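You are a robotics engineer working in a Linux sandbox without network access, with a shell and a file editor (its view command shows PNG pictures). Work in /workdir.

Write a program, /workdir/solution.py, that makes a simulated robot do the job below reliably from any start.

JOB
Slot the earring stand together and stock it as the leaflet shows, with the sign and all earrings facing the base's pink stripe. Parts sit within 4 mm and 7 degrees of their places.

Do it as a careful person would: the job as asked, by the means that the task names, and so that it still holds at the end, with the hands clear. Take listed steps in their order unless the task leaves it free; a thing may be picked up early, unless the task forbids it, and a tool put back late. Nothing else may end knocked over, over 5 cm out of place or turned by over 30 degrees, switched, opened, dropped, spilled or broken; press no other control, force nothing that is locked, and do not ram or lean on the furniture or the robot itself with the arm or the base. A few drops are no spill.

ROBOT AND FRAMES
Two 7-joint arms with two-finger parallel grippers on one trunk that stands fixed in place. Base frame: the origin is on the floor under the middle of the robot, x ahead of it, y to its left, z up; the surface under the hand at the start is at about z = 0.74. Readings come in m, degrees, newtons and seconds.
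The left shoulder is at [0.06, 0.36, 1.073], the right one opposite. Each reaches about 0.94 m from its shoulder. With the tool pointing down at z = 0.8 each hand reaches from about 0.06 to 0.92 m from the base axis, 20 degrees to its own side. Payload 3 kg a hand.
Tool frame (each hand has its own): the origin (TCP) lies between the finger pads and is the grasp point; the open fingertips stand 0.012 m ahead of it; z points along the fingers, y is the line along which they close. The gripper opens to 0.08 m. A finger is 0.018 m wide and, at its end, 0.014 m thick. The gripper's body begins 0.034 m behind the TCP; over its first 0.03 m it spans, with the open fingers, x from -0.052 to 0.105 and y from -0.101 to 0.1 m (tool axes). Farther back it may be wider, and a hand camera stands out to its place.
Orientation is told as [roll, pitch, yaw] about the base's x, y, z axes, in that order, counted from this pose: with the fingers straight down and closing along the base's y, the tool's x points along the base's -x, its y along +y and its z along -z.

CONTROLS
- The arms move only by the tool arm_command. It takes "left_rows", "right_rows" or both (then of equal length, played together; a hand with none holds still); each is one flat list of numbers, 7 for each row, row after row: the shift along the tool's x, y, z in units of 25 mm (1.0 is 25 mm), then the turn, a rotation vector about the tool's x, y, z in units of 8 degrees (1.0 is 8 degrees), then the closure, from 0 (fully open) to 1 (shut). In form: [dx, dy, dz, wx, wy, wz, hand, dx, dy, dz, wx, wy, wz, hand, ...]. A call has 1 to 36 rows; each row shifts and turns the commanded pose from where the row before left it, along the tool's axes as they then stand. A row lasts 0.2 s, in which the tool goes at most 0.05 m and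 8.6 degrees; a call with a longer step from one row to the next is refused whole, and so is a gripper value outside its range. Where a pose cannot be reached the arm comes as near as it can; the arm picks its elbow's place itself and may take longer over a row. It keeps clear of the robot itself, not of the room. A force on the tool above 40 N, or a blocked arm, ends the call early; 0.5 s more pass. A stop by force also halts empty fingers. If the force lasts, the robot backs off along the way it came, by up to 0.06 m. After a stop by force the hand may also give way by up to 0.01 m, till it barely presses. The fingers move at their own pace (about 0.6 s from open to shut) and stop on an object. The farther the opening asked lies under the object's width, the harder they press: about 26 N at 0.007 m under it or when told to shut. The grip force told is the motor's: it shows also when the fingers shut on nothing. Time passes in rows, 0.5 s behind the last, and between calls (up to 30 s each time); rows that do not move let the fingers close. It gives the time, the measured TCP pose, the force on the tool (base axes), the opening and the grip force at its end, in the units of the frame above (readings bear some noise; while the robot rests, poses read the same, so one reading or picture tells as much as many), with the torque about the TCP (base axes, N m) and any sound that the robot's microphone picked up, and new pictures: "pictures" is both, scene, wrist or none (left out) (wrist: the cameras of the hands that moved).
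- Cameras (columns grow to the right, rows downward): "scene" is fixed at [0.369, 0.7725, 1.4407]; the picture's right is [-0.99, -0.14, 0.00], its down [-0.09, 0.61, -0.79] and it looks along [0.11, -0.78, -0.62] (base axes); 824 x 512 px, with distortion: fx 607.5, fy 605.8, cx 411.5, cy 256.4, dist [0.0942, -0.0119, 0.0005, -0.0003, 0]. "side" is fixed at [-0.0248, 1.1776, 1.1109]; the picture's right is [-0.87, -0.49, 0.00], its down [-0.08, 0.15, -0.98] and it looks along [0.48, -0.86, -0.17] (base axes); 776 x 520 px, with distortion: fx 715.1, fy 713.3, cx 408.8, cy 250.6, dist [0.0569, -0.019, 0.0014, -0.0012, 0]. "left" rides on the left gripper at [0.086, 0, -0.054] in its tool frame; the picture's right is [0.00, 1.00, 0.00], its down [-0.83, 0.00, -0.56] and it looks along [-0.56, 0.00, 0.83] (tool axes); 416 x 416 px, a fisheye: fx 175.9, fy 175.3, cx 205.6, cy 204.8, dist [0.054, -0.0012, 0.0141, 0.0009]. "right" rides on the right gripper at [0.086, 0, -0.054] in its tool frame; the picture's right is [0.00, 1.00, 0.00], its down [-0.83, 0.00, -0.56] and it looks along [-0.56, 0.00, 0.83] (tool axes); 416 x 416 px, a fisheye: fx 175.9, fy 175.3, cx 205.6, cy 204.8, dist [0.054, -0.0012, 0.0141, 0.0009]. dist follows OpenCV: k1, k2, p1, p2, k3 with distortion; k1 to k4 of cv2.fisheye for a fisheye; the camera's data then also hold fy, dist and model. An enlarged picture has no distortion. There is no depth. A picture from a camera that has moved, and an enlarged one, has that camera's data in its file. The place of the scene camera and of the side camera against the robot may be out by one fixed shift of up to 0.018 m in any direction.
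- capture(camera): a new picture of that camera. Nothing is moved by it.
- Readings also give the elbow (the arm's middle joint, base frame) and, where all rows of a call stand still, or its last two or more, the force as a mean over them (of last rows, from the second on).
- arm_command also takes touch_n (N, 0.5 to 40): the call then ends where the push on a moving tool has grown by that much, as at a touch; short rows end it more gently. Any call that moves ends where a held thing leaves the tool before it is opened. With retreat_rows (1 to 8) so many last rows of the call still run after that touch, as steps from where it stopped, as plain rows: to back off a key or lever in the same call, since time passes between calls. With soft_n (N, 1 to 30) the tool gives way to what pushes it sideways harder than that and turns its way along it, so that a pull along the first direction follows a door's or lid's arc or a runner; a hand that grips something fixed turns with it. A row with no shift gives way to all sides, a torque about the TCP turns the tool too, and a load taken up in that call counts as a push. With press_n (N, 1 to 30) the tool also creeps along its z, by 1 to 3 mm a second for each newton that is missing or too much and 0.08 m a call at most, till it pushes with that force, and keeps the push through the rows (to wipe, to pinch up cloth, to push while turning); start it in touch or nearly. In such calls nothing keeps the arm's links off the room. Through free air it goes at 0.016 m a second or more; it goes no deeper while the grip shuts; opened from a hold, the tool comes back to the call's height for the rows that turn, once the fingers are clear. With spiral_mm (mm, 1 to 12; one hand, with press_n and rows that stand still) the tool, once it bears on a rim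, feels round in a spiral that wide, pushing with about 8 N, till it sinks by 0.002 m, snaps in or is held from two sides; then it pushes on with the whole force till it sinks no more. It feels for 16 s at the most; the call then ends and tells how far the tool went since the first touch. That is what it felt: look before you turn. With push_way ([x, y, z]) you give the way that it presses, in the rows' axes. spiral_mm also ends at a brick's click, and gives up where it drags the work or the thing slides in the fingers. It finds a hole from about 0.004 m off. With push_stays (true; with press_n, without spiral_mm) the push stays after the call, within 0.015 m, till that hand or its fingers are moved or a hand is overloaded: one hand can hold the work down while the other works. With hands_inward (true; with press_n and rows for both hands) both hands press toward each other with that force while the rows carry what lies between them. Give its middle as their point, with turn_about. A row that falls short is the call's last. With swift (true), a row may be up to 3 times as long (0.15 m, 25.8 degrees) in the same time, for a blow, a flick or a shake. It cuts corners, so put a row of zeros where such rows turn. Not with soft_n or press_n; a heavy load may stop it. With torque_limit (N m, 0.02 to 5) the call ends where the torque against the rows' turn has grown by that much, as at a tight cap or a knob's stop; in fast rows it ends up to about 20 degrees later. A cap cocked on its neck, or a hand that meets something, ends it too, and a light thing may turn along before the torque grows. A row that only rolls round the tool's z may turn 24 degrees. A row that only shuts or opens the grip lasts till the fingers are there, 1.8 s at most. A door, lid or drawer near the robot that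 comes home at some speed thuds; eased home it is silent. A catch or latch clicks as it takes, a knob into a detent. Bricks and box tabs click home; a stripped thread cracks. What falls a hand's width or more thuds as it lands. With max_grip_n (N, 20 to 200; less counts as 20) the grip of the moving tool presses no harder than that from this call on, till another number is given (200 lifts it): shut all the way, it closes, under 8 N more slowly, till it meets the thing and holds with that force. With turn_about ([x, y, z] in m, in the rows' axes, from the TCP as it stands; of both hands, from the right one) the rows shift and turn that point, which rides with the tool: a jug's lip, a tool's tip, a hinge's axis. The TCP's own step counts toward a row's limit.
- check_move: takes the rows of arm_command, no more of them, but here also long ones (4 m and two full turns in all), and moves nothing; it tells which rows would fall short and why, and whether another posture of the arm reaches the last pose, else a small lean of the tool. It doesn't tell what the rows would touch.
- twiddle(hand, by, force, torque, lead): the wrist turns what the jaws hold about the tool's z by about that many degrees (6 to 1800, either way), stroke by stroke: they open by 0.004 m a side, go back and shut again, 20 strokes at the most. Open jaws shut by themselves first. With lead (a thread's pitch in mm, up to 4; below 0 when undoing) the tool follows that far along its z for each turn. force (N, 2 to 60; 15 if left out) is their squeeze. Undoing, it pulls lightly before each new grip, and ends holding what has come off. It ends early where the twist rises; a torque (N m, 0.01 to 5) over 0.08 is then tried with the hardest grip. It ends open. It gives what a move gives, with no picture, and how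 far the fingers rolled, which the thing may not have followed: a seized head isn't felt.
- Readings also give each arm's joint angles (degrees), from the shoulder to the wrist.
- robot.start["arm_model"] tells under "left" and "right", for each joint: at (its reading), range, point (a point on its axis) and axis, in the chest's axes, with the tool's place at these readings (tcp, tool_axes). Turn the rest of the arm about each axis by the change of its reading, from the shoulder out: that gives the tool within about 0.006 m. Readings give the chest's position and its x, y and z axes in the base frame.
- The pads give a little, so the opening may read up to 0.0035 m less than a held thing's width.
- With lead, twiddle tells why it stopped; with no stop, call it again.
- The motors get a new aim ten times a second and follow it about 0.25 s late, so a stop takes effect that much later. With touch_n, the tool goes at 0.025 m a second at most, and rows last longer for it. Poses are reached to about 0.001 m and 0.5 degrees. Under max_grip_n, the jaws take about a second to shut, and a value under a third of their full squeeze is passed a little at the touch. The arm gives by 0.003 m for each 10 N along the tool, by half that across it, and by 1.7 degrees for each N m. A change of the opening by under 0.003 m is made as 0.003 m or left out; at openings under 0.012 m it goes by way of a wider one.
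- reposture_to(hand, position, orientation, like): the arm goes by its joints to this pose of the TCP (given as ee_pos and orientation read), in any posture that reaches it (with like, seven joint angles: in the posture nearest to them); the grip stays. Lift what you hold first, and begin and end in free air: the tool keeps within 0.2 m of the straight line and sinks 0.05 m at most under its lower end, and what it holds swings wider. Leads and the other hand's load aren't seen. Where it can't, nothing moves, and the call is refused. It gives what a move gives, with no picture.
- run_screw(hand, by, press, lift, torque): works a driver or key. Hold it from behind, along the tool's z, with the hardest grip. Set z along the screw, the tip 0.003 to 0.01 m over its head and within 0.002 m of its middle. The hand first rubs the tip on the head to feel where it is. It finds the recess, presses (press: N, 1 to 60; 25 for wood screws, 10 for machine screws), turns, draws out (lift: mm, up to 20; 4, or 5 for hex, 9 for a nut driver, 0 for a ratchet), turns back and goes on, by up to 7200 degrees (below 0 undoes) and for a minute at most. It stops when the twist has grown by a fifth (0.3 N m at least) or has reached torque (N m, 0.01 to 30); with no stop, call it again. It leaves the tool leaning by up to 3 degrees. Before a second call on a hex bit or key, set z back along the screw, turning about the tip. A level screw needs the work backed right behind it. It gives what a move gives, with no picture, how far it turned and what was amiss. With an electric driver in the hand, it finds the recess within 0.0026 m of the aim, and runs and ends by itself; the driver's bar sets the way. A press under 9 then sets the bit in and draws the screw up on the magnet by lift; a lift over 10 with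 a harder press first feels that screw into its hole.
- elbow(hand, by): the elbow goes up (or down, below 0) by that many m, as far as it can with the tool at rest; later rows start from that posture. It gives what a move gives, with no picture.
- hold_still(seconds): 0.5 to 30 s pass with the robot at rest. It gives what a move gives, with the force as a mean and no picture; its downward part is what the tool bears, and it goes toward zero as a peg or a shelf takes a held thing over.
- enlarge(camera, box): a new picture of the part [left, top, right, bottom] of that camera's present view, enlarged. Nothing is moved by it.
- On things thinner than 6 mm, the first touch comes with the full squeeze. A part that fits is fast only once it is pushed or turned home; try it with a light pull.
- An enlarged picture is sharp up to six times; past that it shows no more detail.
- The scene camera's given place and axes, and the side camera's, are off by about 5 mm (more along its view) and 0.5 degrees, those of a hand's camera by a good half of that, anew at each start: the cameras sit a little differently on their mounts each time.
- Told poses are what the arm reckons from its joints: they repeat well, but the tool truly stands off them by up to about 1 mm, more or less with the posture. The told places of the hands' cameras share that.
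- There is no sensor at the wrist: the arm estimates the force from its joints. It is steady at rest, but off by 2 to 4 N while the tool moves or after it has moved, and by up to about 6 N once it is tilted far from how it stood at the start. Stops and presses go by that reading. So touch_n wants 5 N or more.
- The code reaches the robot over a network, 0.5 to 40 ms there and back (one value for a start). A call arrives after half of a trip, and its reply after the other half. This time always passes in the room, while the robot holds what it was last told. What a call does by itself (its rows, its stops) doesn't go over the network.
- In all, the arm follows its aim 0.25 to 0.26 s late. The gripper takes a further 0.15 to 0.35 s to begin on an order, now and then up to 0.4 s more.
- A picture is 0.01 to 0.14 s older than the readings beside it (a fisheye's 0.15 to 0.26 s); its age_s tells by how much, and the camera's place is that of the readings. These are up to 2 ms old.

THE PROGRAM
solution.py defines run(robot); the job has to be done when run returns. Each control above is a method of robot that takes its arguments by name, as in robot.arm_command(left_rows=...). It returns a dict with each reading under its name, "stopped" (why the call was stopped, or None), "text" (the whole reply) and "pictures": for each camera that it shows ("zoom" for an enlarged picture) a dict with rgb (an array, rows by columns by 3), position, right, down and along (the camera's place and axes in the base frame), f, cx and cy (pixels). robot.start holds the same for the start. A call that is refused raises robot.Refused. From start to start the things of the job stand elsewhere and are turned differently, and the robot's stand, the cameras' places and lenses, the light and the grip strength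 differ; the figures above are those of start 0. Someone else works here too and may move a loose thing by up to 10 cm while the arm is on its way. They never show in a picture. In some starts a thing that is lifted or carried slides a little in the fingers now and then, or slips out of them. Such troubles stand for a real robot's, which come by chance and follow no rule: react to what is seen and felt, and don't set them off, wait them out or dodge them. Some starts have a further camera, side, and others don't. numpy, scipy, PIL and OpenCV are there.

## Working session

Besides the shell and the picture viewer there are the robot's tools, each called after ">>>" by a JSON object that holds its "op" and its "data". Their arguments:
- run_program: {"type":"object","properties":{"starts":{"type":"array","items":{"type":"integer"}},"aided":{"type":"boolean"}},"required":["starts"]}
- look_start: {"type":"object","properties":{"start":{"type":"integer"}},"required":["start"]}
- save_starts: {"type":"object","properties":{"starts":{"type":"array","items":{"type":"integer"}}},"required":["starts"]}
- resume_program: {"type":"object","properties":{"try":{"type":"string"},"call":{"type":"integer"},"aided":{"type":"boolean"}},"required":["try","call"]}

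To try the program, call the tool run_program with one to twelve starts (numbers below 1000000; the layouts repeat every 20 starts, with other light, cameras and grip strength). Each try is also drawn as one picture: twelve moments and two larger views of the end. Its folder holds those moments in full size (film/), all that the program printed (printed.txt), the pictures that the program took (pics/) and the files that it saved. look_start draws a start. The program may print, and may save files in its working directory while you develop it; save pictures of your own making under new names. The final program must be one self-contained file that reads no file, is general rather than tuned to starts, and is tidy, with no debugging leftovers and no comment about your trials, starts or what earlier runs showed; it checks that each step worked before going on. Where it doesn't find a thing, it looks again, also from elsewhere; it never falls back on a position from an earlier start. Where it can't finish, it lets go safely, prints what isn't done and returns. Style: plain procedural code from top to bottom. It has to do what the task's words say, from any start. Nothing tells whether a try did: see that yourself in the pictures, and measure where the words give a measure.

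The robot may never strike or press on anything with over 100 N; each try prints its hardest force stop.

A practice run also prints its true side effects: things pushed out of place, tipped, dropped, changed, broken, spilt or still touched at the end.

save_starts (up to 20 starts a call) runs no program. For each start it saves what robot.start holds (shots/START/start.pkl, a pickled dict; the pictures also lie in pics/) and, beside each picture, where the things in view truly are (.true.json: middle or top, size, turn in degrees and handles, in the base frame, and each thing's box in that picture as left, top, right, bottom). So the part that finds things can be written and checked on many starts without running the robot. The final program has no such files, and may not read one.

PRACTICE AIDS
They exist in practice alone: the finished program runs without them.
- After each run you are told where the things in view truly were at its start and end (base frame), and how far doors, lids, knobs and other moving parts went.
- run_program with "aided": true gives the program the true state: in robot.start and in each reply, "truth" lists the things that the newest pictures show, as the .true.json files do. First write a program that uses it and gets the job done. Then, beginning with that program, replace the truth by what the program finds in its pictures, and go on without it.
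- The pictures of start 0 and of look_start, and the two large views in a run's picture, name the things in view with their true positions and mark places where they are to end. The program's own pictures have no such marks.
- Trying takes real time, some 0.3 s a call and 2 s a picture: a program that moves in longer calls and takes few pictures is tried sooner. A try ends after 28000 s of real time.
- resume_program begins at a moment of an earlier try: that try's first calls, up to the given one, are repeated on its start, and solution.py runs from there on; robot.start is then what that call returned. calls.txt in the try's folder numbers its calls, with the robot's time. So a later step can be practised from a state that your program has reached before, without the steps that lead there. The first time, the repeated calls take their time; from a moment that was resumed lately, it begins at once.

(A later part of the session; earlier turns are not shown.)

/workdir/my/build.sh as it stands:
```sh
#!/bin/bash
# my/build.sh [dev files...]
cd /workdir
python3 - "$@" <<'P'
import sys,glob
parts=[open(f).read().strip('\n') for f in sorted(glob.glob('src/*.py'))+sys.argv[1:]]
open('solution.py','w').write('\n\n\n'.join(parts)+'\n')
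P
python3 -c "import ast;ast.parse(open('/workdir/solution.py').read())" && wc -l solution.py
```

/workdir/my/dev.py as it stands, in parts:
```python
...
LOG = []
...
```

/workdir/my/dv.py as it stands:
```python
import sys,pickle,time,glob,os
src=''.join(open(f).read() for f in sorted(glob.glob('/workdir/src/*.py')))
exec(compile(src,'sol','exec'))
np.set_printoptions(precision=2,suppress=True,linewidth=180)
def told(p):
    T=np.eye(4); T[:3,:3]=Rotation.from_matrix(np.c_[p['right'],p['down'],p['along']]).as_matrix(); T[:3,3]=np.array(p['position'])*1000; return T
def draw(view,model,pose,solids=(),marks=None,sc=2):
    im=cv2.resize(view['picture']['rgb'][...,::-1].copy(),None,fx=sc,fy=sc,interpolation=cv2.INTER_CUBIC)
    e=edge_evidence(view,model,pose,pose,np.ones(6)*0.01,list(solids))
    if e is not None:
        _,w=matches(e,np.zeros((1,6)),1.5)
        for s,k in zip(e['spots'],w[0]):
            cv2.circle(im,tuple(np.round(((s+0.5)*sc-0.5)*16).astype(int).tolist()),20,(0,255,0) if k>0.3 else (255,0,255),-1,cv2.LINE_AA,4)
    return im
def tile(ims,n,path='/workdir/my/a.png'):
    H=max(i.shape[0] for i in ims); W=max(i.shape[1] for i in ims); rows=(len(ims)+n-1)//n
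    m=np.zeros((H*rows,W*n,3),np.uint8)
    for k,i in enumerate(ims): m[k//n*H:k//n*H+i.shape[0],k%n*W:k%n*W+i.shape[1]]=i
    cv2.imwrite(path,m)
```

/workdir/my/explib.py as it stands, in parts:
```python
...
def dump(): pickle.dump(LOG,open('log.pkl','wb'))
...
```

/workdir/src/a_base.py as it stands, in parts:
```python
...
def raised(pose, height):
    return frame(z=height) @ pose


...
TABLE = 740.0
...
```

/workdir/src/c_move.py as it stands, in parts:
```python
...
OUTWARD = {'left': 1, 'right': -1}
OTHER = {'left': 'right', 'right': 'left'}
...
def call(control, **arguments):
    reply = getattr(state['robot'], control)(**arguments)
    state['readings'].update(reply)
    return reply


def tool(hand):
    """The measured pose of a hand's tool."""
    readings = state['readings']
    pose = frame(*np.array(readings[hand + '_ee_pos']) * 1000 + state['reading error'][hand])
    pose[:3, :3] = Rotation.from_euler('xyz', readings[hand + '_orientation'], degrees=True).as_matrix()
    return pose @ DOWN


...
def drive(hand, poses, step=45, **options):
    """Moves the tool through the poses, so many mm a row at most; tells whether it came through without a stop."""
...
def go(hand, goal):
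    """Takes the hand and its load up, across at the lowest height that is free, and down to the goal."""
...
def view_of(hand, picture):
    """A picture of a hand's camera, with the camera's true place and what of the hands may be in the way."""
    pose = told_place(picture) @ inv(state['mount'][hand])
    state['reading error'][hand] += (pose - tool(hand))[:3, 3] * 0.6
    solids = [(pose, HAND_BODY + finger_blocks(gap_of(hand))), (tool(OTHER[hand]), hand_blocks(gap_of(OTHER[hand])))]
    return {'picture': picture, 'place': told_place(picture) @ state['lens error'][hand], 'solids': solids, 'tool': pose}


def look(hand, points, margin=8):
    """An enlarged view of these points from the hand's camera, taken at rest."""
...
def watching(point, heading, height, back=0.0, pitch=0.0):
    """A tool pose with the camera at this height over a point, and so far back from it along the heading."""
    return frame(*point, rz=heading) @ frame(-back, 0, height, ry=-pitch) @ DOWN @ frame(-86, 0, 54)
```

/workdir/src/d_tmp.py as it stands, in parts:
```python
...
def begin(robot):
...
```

>>> {"op": "run_program", "data": {"starts": [5,11], "aided": true}}

```text
start 5: the program ran to its end; ended at 6 s after 12 calls; force stops 0; side effects: none; picture: runs/011_start5/film.png
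truly, at the start (base frame, m): stand base middle [0.632, -0.039, 0.75], turned -88.0 degrees; stepped side middle [0.631, -0.387, 0.839], turned -91.0 degrees; stepped side middle [0.63, -0.437, 0.839], turned -91.0 degrees; teal display card middle [0.576, -0.224, 0.777], turned -91.0 degrees; purple display card middle [0.575, -0.279, 0.777], turned -91.0 degrees; yellow display card middle [0.574, -0.334, 0.777], turned -91.0 degrees; yellow display card middle [0.626, -0.225, 0.777], turned -91.0 degrees; teal display card middle [0.625, -0.28, 0.777], turned -91.0 degrees; purple display card middle [0.624, -0.335, 0.777], turned -91.0 degrees; purple display card middle [0.676, -0.226, 0.777], turned -91.0 degrees; yellow display card middle [0.675, -0.281, 0.777], turned -91.0 degrees; teal display card middle [0.674, -0.336, 0.777], turned -91.0 degrees; card rail middle [0.511, 0.262, 0.761], turned 55.0 degrees; card rail middle [0.585, 0.24, 0.761], turned -105.0 degrees; card rail middle [0.651, 0.243, 0.761], turned -98.0 degrees; header sign middle [0.691, 0.212, 0.77], turned -105.0 degrees
truly, at the end (base frame, m): stand base middle [0.632, -0.039, 0.75], turned -88.0 degrees; stepped side middle [0.631, -0.387, 0.839], turned -91.0 degrees; stepped side middle [0.63, -0.437, 0.839], turned -91.0 degrees; teal display card middle [0.576, -0.224, 0.777], turned -91.0 degrees; purple display card middle [0.575, -0.279, 0.777], turned -91.0 degrees; yellow display card middle [0.574, -0.334, 0.777], turned -91.0 degrees; yellow display card middle [0.626, -0.225, 0.777], turned -91.0 degrees; teal display card middle [0.625, -0.28, 0.777], turned -91.0 degrees; purple display card middle [0.624, -0.335, 0.777], turned -91.0 degrees; purple display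 card middle [0.676, -0.226, 0.777], turned -91.0 degrees; yellow display card middle [0.675, -0.281, 0.777], turned -91.0 degrees; teal display card middle [0.674, -0.336, 0.777], turned -91.0 degrees; card rail middle [0.511, 0.262, 0.761], turned 55.0 degrees; card rail middle [0.585, 0.24, 0.761], turned -105.0 degrees; card rail middle [0.651, 0.243, 0.761], turned -98.0 degrees; header sign middle [0.691, 0.212, 0.77], turned -105.0 degrees

start 11: the program ran to its end; ended at 7 s after 12 calls; force stops 0; side effects: none; picture: runs/011_start11/film.png
truly, at the start (base frame, m): stand base middle [0.486, 0.058, 0.75], turned 96.0 degrees; stepped side middle [0.521, -0.286, 0.839], turned -94.0 degrees; stepped side middle [0.517, -0.336, 0.839], turned -94.0 degrees; teal display card middle [0.474, -0.12, 0.777], turned -94.0 degrees; purple display card middle [0.47, -0.175, 0.777], turned -94.0 degrees; yellow display card middle [0.467, -0.23, 0.777], turned -94.0 degrees; yellow display card middle [0.524, -0.124, 0.777], turned -94.0 degrees; teal display card middle [0.52, -0.179, 0.777], turned -94.0 degrees; purple display card middle [0.516, -0.234, 0.777], turned -94.0 degrees; purple display card middle [0.574, -0.127, 0.777], turned -94.0 degrees; yellow display card middle [0.57, -0.182, 0.777], turned -94.0 degrees; teal display card middle [0.566, -0.237, 0.777], turned -94.0 degrees; card rail middle [0.36, 0.376, 0.759], turned 68.0 degrees; card rail middle [0.458, 0.331, 0.761], turned -87.0 degrees; card rail middle [0.501, 0.369, 0.761], turned 89.0 degrees; header sign middle [0.568, 0.336, 0.77], turned -87.0 degrees
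truly, at the end (base frame, m): stand base middle [0.486, 0.058, 0.75], turned 96.0 degrees; stepped side middle [0.521, -0.286, 0.839], turned -94.0 degrees; stepped side middle [0.517, -0.336, 0.839], turned -94.0 degrees; teal display card middle [0.474, -0.12, 0.777], turned -94.0 degrees; purple display card middle [0.47, -0.175, 0.777], turned -94.0 degrees; yellow display card middle [0.467, -0.23, 0.777], turned -94.0 degrees; yellow display card middle [0.524, -0.124, 0.777], turned -94.0 degrees; teal display card middle [0.52, -0.179, 0.777], turned -94.0 degrees; purple display card middle [0.516, -0.234, 0.777], turned -94.0 degrees; purple display card middle [0.574, -0.127, 0.777], turned -94.0 degrees; yellow display card middle [0.57, -0.182, 0.777], turned -94.0 degrees; teal display card middle [0.566, -0.237, 0.777], turned -94.0 degrees; card rail middle [0.36, 0.376, 0.759], turned 68.0 degrees; card rail middle [0.458, 0.331, 0.761], turned -87.0 degrees; card rail middle [0.501, 0.369, 0.761], turned 89.0 degrees; header sign middle [0.568, 0.336, 0.77], turned -87.0 degrees
```

```bash
cd /workdir; python3 - <<'E'
exec(open('/workdir/my/dv.py').read())
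ims=[]
for r in sorted(glob.glob('runs/01[12]_*')):
    L=pickle.load(open(r+'/log.pkl','rb'))
    ims+=[L[i]['view']['picture']['rgb'][...,::-1] for i in (0,1,2,3,4)]
    print([round(L[i]['view']['picture']['f']) for i in range(5)])
tile([cv2.resize(i,None,fx=.9,fy=.9) for i in ims],5)
E
```

```text
[166, 151, 508, 165, 151]
[166, 150, 513, 165, 151]
```

View /workdir/my/a.png

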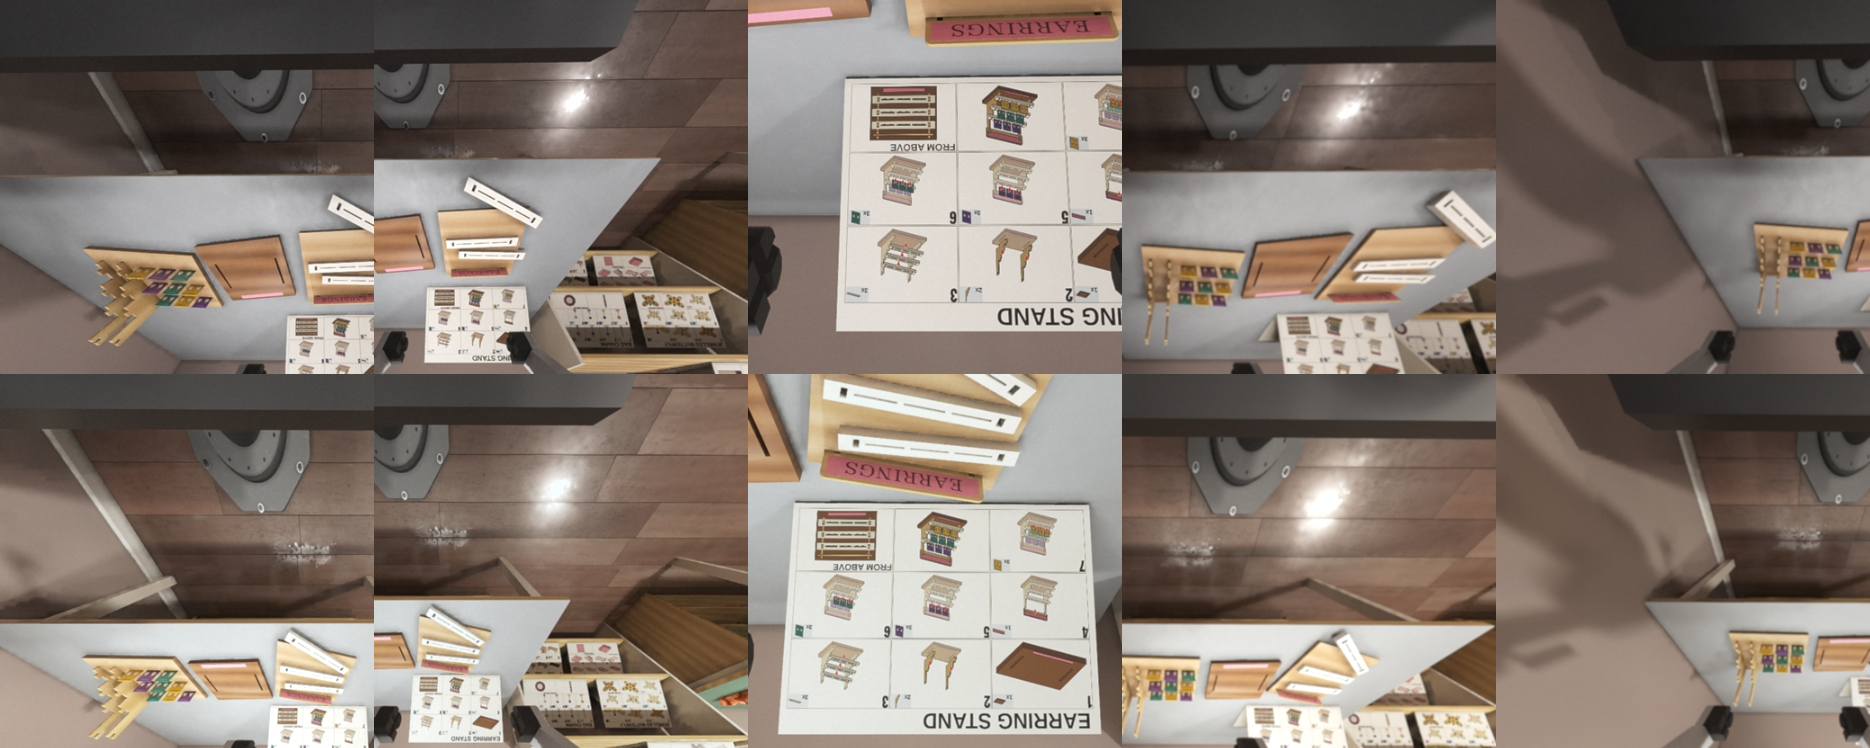

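```bash
cd /workdir && cat > my/r3.py <<'E'

def run(robot):
    begin(robot)
    for hand in OTHER:
        drive(hand, [raised(tool(hand), max(1100 - tool(hand)[2, 3], 0))])
    for hand in OTHER:
        go(hand, watching((330, 220 * OUTWARD[hand], TABLE), 0, 430, 0, 10))
    for hand in OTHER:
        for x in (420, 700):
            for y in (60, 380):
                view = look(hand, [(x + a, y * OUTWARD[hand] + b, TABLE) for a in (-160, 160) for b in (-190, 190)], margin=0)
                LOG.append({'tag': hand, 'view': view})
    LOG.append({'tag': 'leaflet', 'view': look('left', [(x, y, z) for x, z in ((600, 740), (900, 1060)) for y in (-100, 600)], margin=0)})
    for hand in OTHER:
        LOG.append({'tag': hand, 'view': view_of(hand, call('capture', camera=hand)['pictures'][hand])})
    LOG.append({'truth': robot.start['truth']})
    pickle.dump(LOG, open('log.pkl', 'wb'))
E
my/build.sh my/dev.py my/r3.py
```

```text
823 solution.py
```

>>> {"op": "run_program", "data": {"starts": [20,22,24,25,27,31,33,35,36,39], "aided": true}}

```text
start 20: the program ran to its end; ended at 6 s after 16 calls; force stops 0; side effects: none; picture: runs/012_start20/film.png
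truly, at the start (base frame, m): stand base middle [0.489, -0.088, 0.75], turned -88.0 degrees; stepped side middle [0.489, -0.438, 0.839], turned -89.0 degrees; stepped side middle [0.49, -0.488, 0.839], turned -89.0 degrees; teal display card middle [0.428, -0.277, 0.777], turned -89.0 degrees; purple display card middle [0.429, -0.332, 0.777], turned -89.0 degrees; yellow display card middle [0.43, -0.387, 0.777], turned -89.0 degrees; yellow display card middle [0.478, -0.276, 0.777], turned -89.0 degrees; teal display card middle [0.479, -0.331, 0.777], turned -89.0 degrees; purple display card middle [0.48, -0.386, 0.777], turned -89.0 degrees; purple display card middle [0.528, -0.275, 0.777], turned -89.0 degrees; yellow display card middle [0.529, -0.33, 0.777], turned -89.0 degrees; teal display card middle [0.53, -0.385, 0.777], turned -89.0 degrees; card rail middle [0.368, 0.175, 0.761], turned -82.0 degrees; card rail middle [0.422, 0.183, 0.761], turned -82.0 degrees; card rail middle [0.477, 0.191, 0.761], turned -82.0 degrees; header sign middle [0.531, 0.199, 0.77], turned -82.0 degrees
truly, at the end (base frame, m): stand base middle [0.489, -0.088, 0.75], turned -88.0 degrees; stepped side middle [0.489, -0.438, 0.839], turned -89.0 degrees; stepped side middle [0.49, -0.488, 0.839], turned -89.0 degrees; teal display card middle [0.428, -0.277, 0.777], turned -89.0 degrees; purple display card middle [0.429, -0.332, 0.777], turned -89.0 degrees; yellow display card middle [0.43, -0.387, 0.777], turned -89.0 degrees; yellow display card middle [0.478, -0.276, 0.777], turned -89.0 degrees; teal display card middle [0.479, -0.331, 0.777], turned -89.0 degrees; purple display card middle [0.48, -0.386, 0.777], turned -89.0 degrees; purple display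 card middle [0.528, -0.275, 0.777], turned -89.0 degrees; yellow display card middle [0.529, -0.33, 0.777], turned -89.0 degrees; teal display card middle [0.53, -0.385, 0.777], turned -89.0 degrees; card rail middle [0.368, 0.175, 0.761], turned -82.0 degrees; card rail middle [0.422, 0.183, 0.761], turned -82.0 degrees; card rail middle [0.477, 0.191, 0.761], turned -82.0 degrees; header sign middle [0.531, 0.199, 0.77], turned -82.0 degrees

start 22: the program ran to its end; ended at 6 s after 16 calls; force stops 0; side effects: none; picture: runs/012_start22/film.png
truly, at the start (base frame, m): stand base middle [0.402, -0.028, 0.75], turned -75.0 degrees; stepped side middle [0.464, -0.391, 0.839], turned -81.0 degrees; stepped side middle [0.473, -0.441, 0.839], turned -81.0 degrees; teal display card middle [0.38, -0.241, 0.777], turned -81.0 degrees; purple display card middle [0.39, -0.295, 0.777], turned -81.0 degrees; yellow display card middle [0.399, -0.35, 0.777], turned -81.0 degrees; yellow display card middle [0.43, -0.233, 0.777], turned -81.0 degrees; teal display card middle [0.439, -0.287, 0.777], turned -81.0 degrees; purple display card middle [0.448, -0.341, 0.777], turned -81.0 degrees; purple display card middle [0.479, -0.225, 0.777], turned -81.0 degrees; yellow display card middle [0.488, -0.279, 0.777], turned -81.0 degrees; teal display card middle [0.497, -0.333, 0.777], turned -81.0 degrees; card rail middle [0.353, 0.261, 0.761], turned -82.0 degrees; card rail middle [0.407, 0.269, 0.761], turned -82.0 degrees; card rail middle [0.464, 0.251, 0.761], turned 99.0 degrees; header sign middle [0.516, 0.284, 0.77], turned -82.0 degrees
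truly, at the end (base frame, m): stand base middle [0.402, -0.028, 0.75], turned -75.0 degrees; stepped side middle [0.464, -0.391, 0.839], turned -81.0 degrees; stepped side middle [0.473, -0.441, 0.839], turned -81.0 degrees; teal display card middle [0.38, -0.241, 0.777], turned -81.0 degrees; purple display card middle [0.39, -0.295, 0.777], turned -81.0 degrees; yellow display card middle [0.399, -0.35, 0.777], turned -81.0 degrees; yellow display card middle [0.43, -0.233, 0.777], turned -81.0 degrees; teal display card middle [0.439, -0.287, 0.777], turned -81.0 degrees; purple display card middle [0.448, -0.341, 0.777], turned -81.0 degrees; purple display card middle [0.479, -0.225, 0.777], turned -81.0 degrees; yellow display card middle [0.488, -0.279, 0.777], turned -81.0 degrees; teal display card middle [0.497, -0.333, 0.777], turned -81.0 degrees; card rail middle [0.353, 0.261, 0.761], turned -82.0 degrees; card rail middle [0.407, 0.269, 0.761], turned -82.0 degrees; card rail middle [0.464, 0.251, 0.761], turned 99.0 degrees; header sign middle [0.516, 0.284, 0.77], turned -82.0 degrees

start 24: the program ran to its end; ended at 6 s after 16 calls; force stops 0; side effects: none; picture: runs/012_start24/film.png
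truly, at the start (base frame, m): stand base middle [0.59, -0.049, 0.75], turned 168.0 degrees; stepped side middle [0.639, -0.387, 0.839], turned -90.0 degrees; stepped side middle [0.639, -0.437, 0.839], turned -90.0 degrees; teal display card middle [0.581, -0.225, 0.777], turned -90.0 degrees; purple display card middle [0.581, -0.28, 0.777], turned -90.0 degrees; yellow display card middle [0.581, -0.335, 0.777], turned -90.0 degrees; yellow display card middle [0.631, -0.225, 0.777], turned -90.0 degrees; teal display card middle [0.631, -0.28, 0.777], turned -90.0 degrees; purple display card middle [0.631, -0.335, 0.777], turned -90.0 degrees; purple display card middle [0.681, -0.225, 0.777], turned -90.0 degrees; yellow display card middle [0.681, -0.28, 0.777], turned -90.0 degrees; teal display card middle [0.681, -0.335, 0.777], turned -90.0 degrees; card rail middle [0.523, 0.229, 0.761], turned -97.0 degrees; card rail middle [0.576, 0.189, 0.761], turned 79.0 degrees; card rail middle [0.632, 0.216, 0.761], turned -97.0 degrees; header sign middle [0.687, 0.209, 0.77], turned -97.0 degrees
truly, at the end (base frame, m): stand base middle [0.59, -0.049, 0.75], turned 168.0 degrees; stepped side middle [0.639, -0.387, 0.839], turned -90.0 degrees; stepped side middle [0.639, -0.437, 0.839], turned -90.0 degrees; teal display card middle [0.581, -0.225, 0.777], turned -90.0 degrees; purple display card middle [0.581, -0.28, 0.777], turned -90.0 degrees; yellow display card middle [0.581, -0.335, 0.777], turned -90.0 degrees; yellow display card middle [0.631, -0.225, 0.777], turned -90.0 degrees; teal display card middle [0.631, -0.28, 0.777], turned -90.0 degrees; purple display card middle [0.631, -0.335, 0.777], turned -90.0 degrees; purple display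 card middle [0.681, -0.225, 0.777], turned -90.0 degrees; yellow display card middle [0.681, -0.28, 0.777], turned -90.0 degrees; teal display card middle [0.681, -0.335, 0.777], turned -90.0 degrees; card rail middle [0.523, 0.229, 0.761], turned -97.0 degrees; card rail middle [0.576, 0.189, 0.761], turned 79.0 degrees; card rail middle [0.632, 0.216, 0.761], turned -97.0 degrees; header sign middle [0.687, 0.209, 0.77], turned -97.0 degrees

start 25: the program ran to its end; ended at 6 s after 16 calls; force stops 0; side effects: none; picture: runs/012_start25/film.png
truly, at the start (base frame, m): stand base middle [0.632, -0.039, 0.75], turned -88.0 degrees; stepped side middle [0.631, -0.387, 0.839], turned -91.0 degrees; stepped side middle [0.63, -0.437, 0.839], turned -91.0 degrees; teal display card middle [0.576, -0.224, 0.777], turned -91.0 degrees; purple display card middle [0.575, -0.279, 0.777], turned -91.0 degrees; yellow display card middle [0.574, -0.334, 0.777], turned -91.0 degrees; yellow display card middle [0.626, -0.225, 0.777], turned -91.0 degrees; teal display card middle [0.625, -0.28, 0.777], turned -91.0 degrees; purple display card middle [0.624, -0.335, 0.777], turned -91.0 degrees; purple display card middle [0.676, -0.226, 0.777], turned -91.0 degrees; yellow display card middle [0.675, -0.281, 0.777], turned -91.0 degrees; teal display card middle [0.674, -0.336, 0.777], turned -91.0 degrees; card rail middle [0.511, 0.262, 0.761], turned 55.0 degrees; card rail middle [0.585, 0.24, 0.761], turned -105.0 degrees; card rail middle [0.651, 0.243, 0.761], turned -98.0 degrees; header sign middle [0.691, 0.212, 0.77], turned -105.0 degrees
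truly, at the end (base frame, m): stand base middle [0.632, -0.039, 0.75], turned -88.0 degrees; stepped side middle [0.631, -0.387, 0.839], turned -91.0 degrees; stepped side middle [0.63, -0.437, 0.839], turned -91.0 degrees; teal display card middle [0.576, -0.224, 0.777], turned -91.0 degrees; purple display card middle [0.575, -0.279, 0.777], turned -91.0 degrees; yellow display card middle [0.574, -0.334, 0.777], turned -91.0 degrees; yellow display card middle [0.626, -0.225, 0.777], turned -91.0 degrees; teal display card middle [0.625, -0.28, 0.777], turned -91.0 degrees; purple display card middle [0.624, -0.335, 0.777], turned -91.0 degrees; purple display card middle [0.676, -0.226, 0.777], turned -91.0 degrees; yellow display card middle [0.675, -0.281, 0.777], turned -91.0 degrees; teal display card middle [0.674, -0.336, 0.777], turned -91.0 degrees; card rail middle [0.511, 0.262, 0.761], turned 55.0 degrees; card rail middle [0.585, 0.24, 0.761], turned -105.0 degrees; card rail middle [0.651, 0.243, 0.761], turned -98.0 degrees; header sign middle [0.691, 0.212, 0.77], turned -105.0 degrees

start 27: the program ran to its end; ended at 7 s after 16 calls; force stops 0; side effects: none; picture: runs/012_start27/film.png
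truly, at the start (base frame, m): stand base middle [0.415, 0.006, 0.75], turned -92.0 degrees; stepped side middle [0.439, -0.337, 0.839], turned -90.0 degrees; stepped side middle [0.439, -0.387, 0.839], turned -90.0 degrees; teal display card middle [0.381, -0.175, 0.777], turned -90.0 degrees; purple display card middle [0.381, -0.23, 0.777], turned -90.0 degrees; yellow display card middle [0.381, -0.285, 0.777], turned -90.0 degrees; yellow display card middle [0.431, -0.175, 0.777], turned -90.0 degrees; teal display card middle [0.431, -0.23, 0.777], turned -90.0 degrees; purple display card middle [0.431, -0.285, 0.777], turned -90.0 degrees; purple display card middle [0.481, -0.175, 0.777], turned -90.0 degrees; yellow display card middle [0.481, -0.23, 0.777], turned -90.0 degrees; teal display card middle [0.481, -0.285, 0.777], turned -90.0 degrees; card rail middle [0.313, 0.245, 0.757], turned 88.0 degrees; card rail middle [0.406, 0.291, 0.761], turned -85.0 degrees; card rail middle [0.461, 0.296, 0.761], turned -85.0 degrees; header sign middle [0.515, 0.301, 0.77], turned -85.0 degrees
truly, at the end (base frame, m): stand base middle [0.415, 0.006, 0.75], turned -92.0 degrees; stepped side middle [0.439, -0.337, 0.839], turned -90.0 degrees; stepped side middle [0.439, -0.387, 0.839], turned -90.0 degrees; teal display card middle [0.381, -0.175, 0.777], turned -90.0 degrees; purple display card middle [0.381, -0.23, 0.777], turned -90.0 degrees; yellow display card middle [0.381, -0.285, 0.777], turned -90.0 degrees; yellow display card middle [0.431, -0.175, 0.777], turned -90.0 degrees; teal display card middle [0.431, -0.23, 0.777], turned -90.0 degrees; purple display card middle [0.431, -0.285, 0.777], turned -90.0 degrees; purple display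 card middle [0.481, -0.175, 0.777], turned -90.0 degrees; yellow display card middle [0.481, -0.23, 0.777], turned -90.0 degrees; teal display card middle [0.481, -0.285, 0.777], turned -90.0 degrees; card rail middle [0.313, 0.245, 0.757], turned 88.0 degrees; card rail middle [0.406, 0.291, 0.761], turned -85.0 degrees; card rail middle [0.461, 0.296, 0.761], turned -85.0 degrees; header sign middle [0.515, 0.301, 0.77], turned -85.0 degrees

start 31: the program ran to its end; ended at 5 s after 16 calls; force stops 0; side effects: none; picture: runs/012_start31/film.png
truly, at the start (base frame, m): stand base middle [0.486, 0.058, 0.75], turned 96.0 degrees; stepped side middle [0.521, -0.286, 0.839], turned -94.0 degrees; stepped side middle [0.517, -0.336, 0.839], turned -94.0 degrees; teal display card middle [0.474, -0.12, 0.777], turned -94.0 degrees; purple display card middle [0.47, -0.175, 0.777], turned -94.0 degrees; yellow display card middle [0.467, -0.23, 0.777], turned -94.0 degrees; yellow display card middle [0.524, -0.124, 0.777], turned -94.0 degrees; teal display card middle [0.52, -0.179, 0.777], turned -94.0 degrees; purple display card middle [0.516, -0.234, 0.777], turned -94.0 degrees; purple display card middle [0.574, -0.127, 0.777], turned -94.0 degrees; yellow display card middle [0.57, -0.182, 0.777], turned -94.0 degrees; teal display card middle [0.566, -0.237, 0.777], turned -94.0 degrees; card rail middle [0.36, 0.376, 0.759], turned 68.0 degrees; card rail middle [0.458, 0.331, 0.761], turned -87.0 degrees; card rail middle [0.501, 0.369, 0.761], turned 89.0 degrees; header sign middle [0.568, 0.336, 0.77], turned -87.0 degrees
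truly, at the end (base frame, m): stand base middle [0.486, 0.058, 0.75], turned 96.0 degrees; stepped side middle [0.521, -0.286, 0.839], turned -94.0 degrees; stepped side middle [0.517, -0.336, 0.839], turned -94.0 degrees; teal display card middle [0.474, -0.12, 0.777], turned -94.0 degrees; purple display card middle [0.47, -0.175, 0.777], turned -94.0 degrees; yellow display card middle [0.467, -0.23, 0.777], turned -94.0 degrees; yellow display card middle [0.524, -0.124, 0.777], turned -94.0 degrees; teal display card middle [0.52, -0.179, 0.777], turned -94.0 degrees; purple display card middle [0.516, -0.234, 0.777], turned -94.0 degrees; purple display card middle [0.574, -0.127, 0.777], turned -94.0 degrees; yellow display card middle [0.57, -0.182, 0.777], turned -94.0 degrees; teal display card middle [0.566, -0.237, 0.777], turned -94.0 degrees; card rail middle [0.36, 0.376, 0.759], turned 68.0 degrees; card rail middle [0.458, 0.331, 0.761], turned -87.0 degrees; card rail middle [0.501, 0.369, 0.761], turned 89.0 degrees; header sign middle [0.568, 0.336, 0.77], turned -87.0 degrees

start 33: the program ran to its end; ended at 5 s after 16 calls; force stops 0; side effects: none; picture: runs/012_start33/film.png
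truly, at the start (base frame, m): stand base middle [0.514, -0.08, 0.75], turned -4.0 degrees; stepped side middle [0.589, -0.437, 0.839], turned -90.0 degrees; stepped side middle [0.589, -0.487, 0.839], turned -90.0 degrees; teal display card middle [0.531, -0.275, 0.777], turned -90.0 degrees; purple display card middle [0.531, -0.33, 0.777], turned -90.0 degrees; yellow display card middle [0.531, -0.385, 0.777], turned -90.0 degrees; yellow display card middle [0.581, -0.275, 0.777], turned -90.0 degrees; teal display card middle [0.581, -0.33, 0.777], turned -90.0 degrees; purple display card middle [0.581, -0.385, 0.777], turned -90.0 degrees; purple display card middle [0.631, -0.275, 0.777], turned -90.0 degrees; yellow display card middle [0.631, -0.33, 0.777], turned -90.0 degrees; teal display card middle [0.631, -0.385, 0.777], turned -90.0 degrees; card rail middle [0.471, 0.154, 0.759], turned 111.0 degrees; card rail middle [0.553, 0.216, 0.761], turned -79.0 degrees; card rail middle [0.627, 0.208, 0.761], turned -74.0 degrees; header sign middle [0.662, 0.236, 0.77], turned -79.0 degrees
truly, at the end (base frame, m): stand base middle [0.514, -0.08, 0.75], turned -4.0 degrees; stepped side middle [0.589, -0.437, 0.839], turned -90.0 degrees; stepped side middle [0.589, -0.487, 0.839], turned -90.0 degrees; teal display card middle [0.531, -0.275, 0.777], turned -90.0 degrees; purple display card middle [0.531, -0.33, 0.777], turned -90.0 degrees; yellow display card middle [0.531, -0.385, 0.777], turned -90.0 degrees; yellow display card middle [0.581, -0.275, 0.777], turned -90.0 degrees; teal display card middle [0.581, -0.33, 0.777], turned -90.0 degrees; purple display card middle [0.581, -0.385, 0.777], turned -90.0 degrees; purple display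 card middle [0.631, -0.275, 0.777], turned -90.0 degrees; yellow display card middle [0.631, -0.33, 0.777], turned -90.0 degrees; teal display card middle [0.631, -0.385, 0.777], turned -90.0 degrees; card rail middle [0.471, 0.154, 0.759], turned 111.0 degrees; card rail middle [0.553, 0.216, 0.761], turned -79.0 degrees; card rail middle [0.627, 0.208, 0.761], turned -74.0 degrees; header sign middle [0.662, 0.236, 0.77], turned -79.0 degrees

start 35: the program ran to its end; ended at 6 s after 16 calls; force stops 0; side effects: none; picture: runs/012_start35/film.png
truly, at the start (base frame, m): stand base middle [0.415, 0.079, 0.75], turned 175.0 degrees; stepped side middle [0.489, -0.287, 0.839], turned -90.0 degrees; stepped side middle [0.489, -0.337, 0.839], turned -90.0 degrees; teal display card middle [0.431, -0.125, 0.777], turned -90.0 degrees; purple display card middle [0.431, -0.18, 0.777], turned -90.0 degrees; yellow display card middle [0.431, -0.235, 0.777], turned -90.0 degrees; yellow display card middle [0.481, -0.125, 0.777], turned -90.0 degrees; teal display card middle [0.481, -0.18, 0.777], turned -90.0 degrees; purple display card middle [0.481, -0.235, 0.777], turned -90.0 degrees; purple display card middle [0.531, -0.125, 0.777], turned -90.0 degrees; yellow display card middle [0.531, -0.18, 0.777], turned -90.0 degrees; teal display card middle [0.531, -0.235, 0.777], turned -90.0 degrees; card rail middle [0.374, 0.335, 0.761], turned -81.0 degrees; card rail middle [0.422, 0.4, 0.761], turned -87.0 degrees; card rail middle [0.483, 0.352, 0.761], turned -81.0 degrees; header sign middle [0.537, 0.36, 0.77], turned -81.0 degrees
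truly, at the end (base frame, m): stand base middle [0.415, 0.079, 0.75], turned 175.0 degrees; stepped side middle [0.489, -0.287, 0.839], turned -90.0 degrees; stepped side middle [0.489, -0.337, 0.839], turned -90.0 degrees; teal display card middle [0.431, -0.125, 0.777], turned -90.0 degrees; purple display card middle [0.431, -0.18, 0.777], turned -90.0 degrees; yellow display card middle [0.431, -0.235, 0.777], turned -90.0 degrees; yellow display card middle [0.481, -0.125, 0.777], turned -90.0 degrees; teal display card middle [0.481, -0.18, 0.777], turned -90.0 degrees; purple display card middle [0.481, -0.235, 0.777], turned -90.0 degrees; purple display card middle [0.531, -0.125, 0.777], turned -90.0 degrees; yellow display card middle [0.531, -0.18, 0.777], turned -90.0 degrees; teal display card middle [0.531, -0.235, 0.777], turned -90.0 degrees; card rail middle [0.374, 0.335, 0.761], turned -81.0 degrees; card rail middle [0.422, 0.4, 0.761], turned -87.0 degrees; card rail middle [0.483, 0.352, 0.761], turned -81.0 degrees; header sign middle [0.537, 0.36, 0.77], turned -81.0 degrees

start 36: the program ran to its end; ended at 7 s after 16 calls; force stops 0; side effects: none; picture: runs/012_start36/film.png
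truly, at the start (base frame, m): stand base middle [0.668, -0.083, 0.75], turned -92.0 degrees; stepped side middle [0.728, -0.437, 0.839], turned -85.0 degrees; stepped side middle [0.733, -0.486, 0.839], turned -85.0 degrees; teal display card middle [0.655, -0.281, 0.777], turned -85.0 degrees; purple display card middle [0.66, -0.336, 0.777], turned -85.0 degrees; yellow display card middle [0.665, -0.39, 0.777], turned -85.0 degrees; yellow display card middle [0.705, -0.276, 0.777], turned -85.0 degrees; teal display card middle [0.71, -0.331, 0.777], turned -85.0 degrees; purple display card middle [0.715, -0.386, 0.777], turned -85.0 degrees; purple display card middle [0.755, -0.271, 0.777], turned -85.0 degrees; yellow display card middle [0.76, -0.326, 0.777], turned -85.0 degrees; teal display card middle [0.765, -0.381, 0.777], turned -85.0 degrees; card rail middle [0.573, 0.295, 0.761], turned -99.0 degrees; card rail middle [0.639, 0.229, 0.761], turned -107.0 degrees; card rail middle [0.691, 0.213, 0.761], turned -107.0 degrees; header sign middle [0.744, 0.198, 0.77], turned -107.0 degrees
truly, at the end (base frame, m): stand base middle [0.668, -0.083, 0.75], turned -92.0 degrees; stepped side middle [0.728, -0.437, 0.839], turned -85.0 degrees; stepped side middle [0.733, -0.486, 0.839], turned -85.0 degrees; teal display card middle [0.655, -0.281, 0.777], turned -85.0 degrees; purple display card middle [0.66, -0.336, 0.777], turned -85.0 degrees; yellow display card middle [0.665, -0.39, 0.777], turned -85.0 degrees; yellow display card middle [0.705, -0.276, 0.777], turned -85.0 degrees; teal display card middle [0.71, -0.331, 0.777], turned -85.0 degrees; purple display card middle [0.715, -0.386, 0.777], turned -85.0 degrees; purple display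 card middle [0.755, -0.271, 0.777], turned -85.0 degrees; yellow display card middle [0.76, -0.326, 0.777], turned -85.0 degrees; teal display card middle [0.765, -0.381, 0.777], turned -85.0 degrees; card rail middle [0.573, 0.295, 0.761], turned -99.0 degrees; card rail middle [0.639, 0.229, 0.761], turned -107.0 degrees; card rail middle [0.691, 0.213, 0.761], turned -107.0 degrees; header sign middle [0.744, 0.198, 0.77], turned -107.0 degrees

start 39: the program ran to its end; ended at 7 s after 16 calls; force stops 0; side effects: none; picture: runs/012_start39/film.png
truly, at the start (base frame, m): stand base middle [0.602, -0.033, 0.75], turned -168.0 degrees; stepped side middle [0.66, -0.39, 0.839], turned -72.0 degrees; stepped side middle [0.676, -0.438, 0.839], turned -72.0 degrees; teal display card middle [0.555, -0.254, 0.777], turned -72.0 degrees; purple display card middle [0.572, -0.306, 0.777], turned -72.0 degrees; yellow display card middle [0.589, -0.359, 0.777], turned -72.0 degrees; yellow display card middle [0.603, -0.239, 0.777], turned -72.0 degrees; teal display card middle [0.62, -0.291, 0.777], turned -72.0 degrees; purple display card middle [0.637, -0.343, 0.777], turned -72.0 degrees; purple display card middle [0.651, -0.223, 0.777], turned -72.0 degrees; yellow display card middle [0.667, -0.276, 0.777], turned -72.0 degrees; teal display card middle [0.684, -0.328, 0.777], turned -72.0 degrees; card rail middle [0.542, 0.253, 0.761], turned -93.0 degrees; card rail middle [0.597, 0.251, 0.761], turned -93.0 degrees; card rail middle [0.671, 0.323, 0.761], turned 90.0 degrees; header sign middle [0.707, 0.246, 0.77], turned -93.0 degrees
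truly, at the end (base frame, m): stand base middle [0.602, -0.033, 0.75], turned -168.0 degrees; stepped side middle [0.66, -0.39, 0.839], turned -72.0 degrees; stepped side middle [0.676, -0.438, 0.839], turned -72.0 degrees; teal display card middle [0.555, -0.254, 0.777], turned -72.0 degrees; purple display card middle [0.572, -0.306, 0.777], turned -72.0 degrees; yellow display card middle [0.589, -0.359, 0.777], turned -72.0 degrees; yellow display card middle [0.603, -0.239, 0.777], turned -72.0 degrees; teal display card middle [0.62, -0.291, 0.777], turned -72.0 degrees; purple display card middle [0.637, -0.343, 0.777], turned -72.0 degrees; purple display card middle [0.651, -0.223, 0.777], turned -72.0 degrees; yellow display card middle [0.667, -0.276, 0.777], turned -72.0 degrees; teal display card middle [0.684, -0.328, 0.777], turned -72.0 degrees; card rail middle [0.542, 0.253, 0.761], turned -93.0 degrees; card rail middle [0.597, 0.251, 0.761], turned -93.0 degrees; card rail middle [0.671, 0.323, 0.761], turned 90.0 degrees; header sign middle [0.707, 0.246, 0.77], turned -93.0 degrees
```

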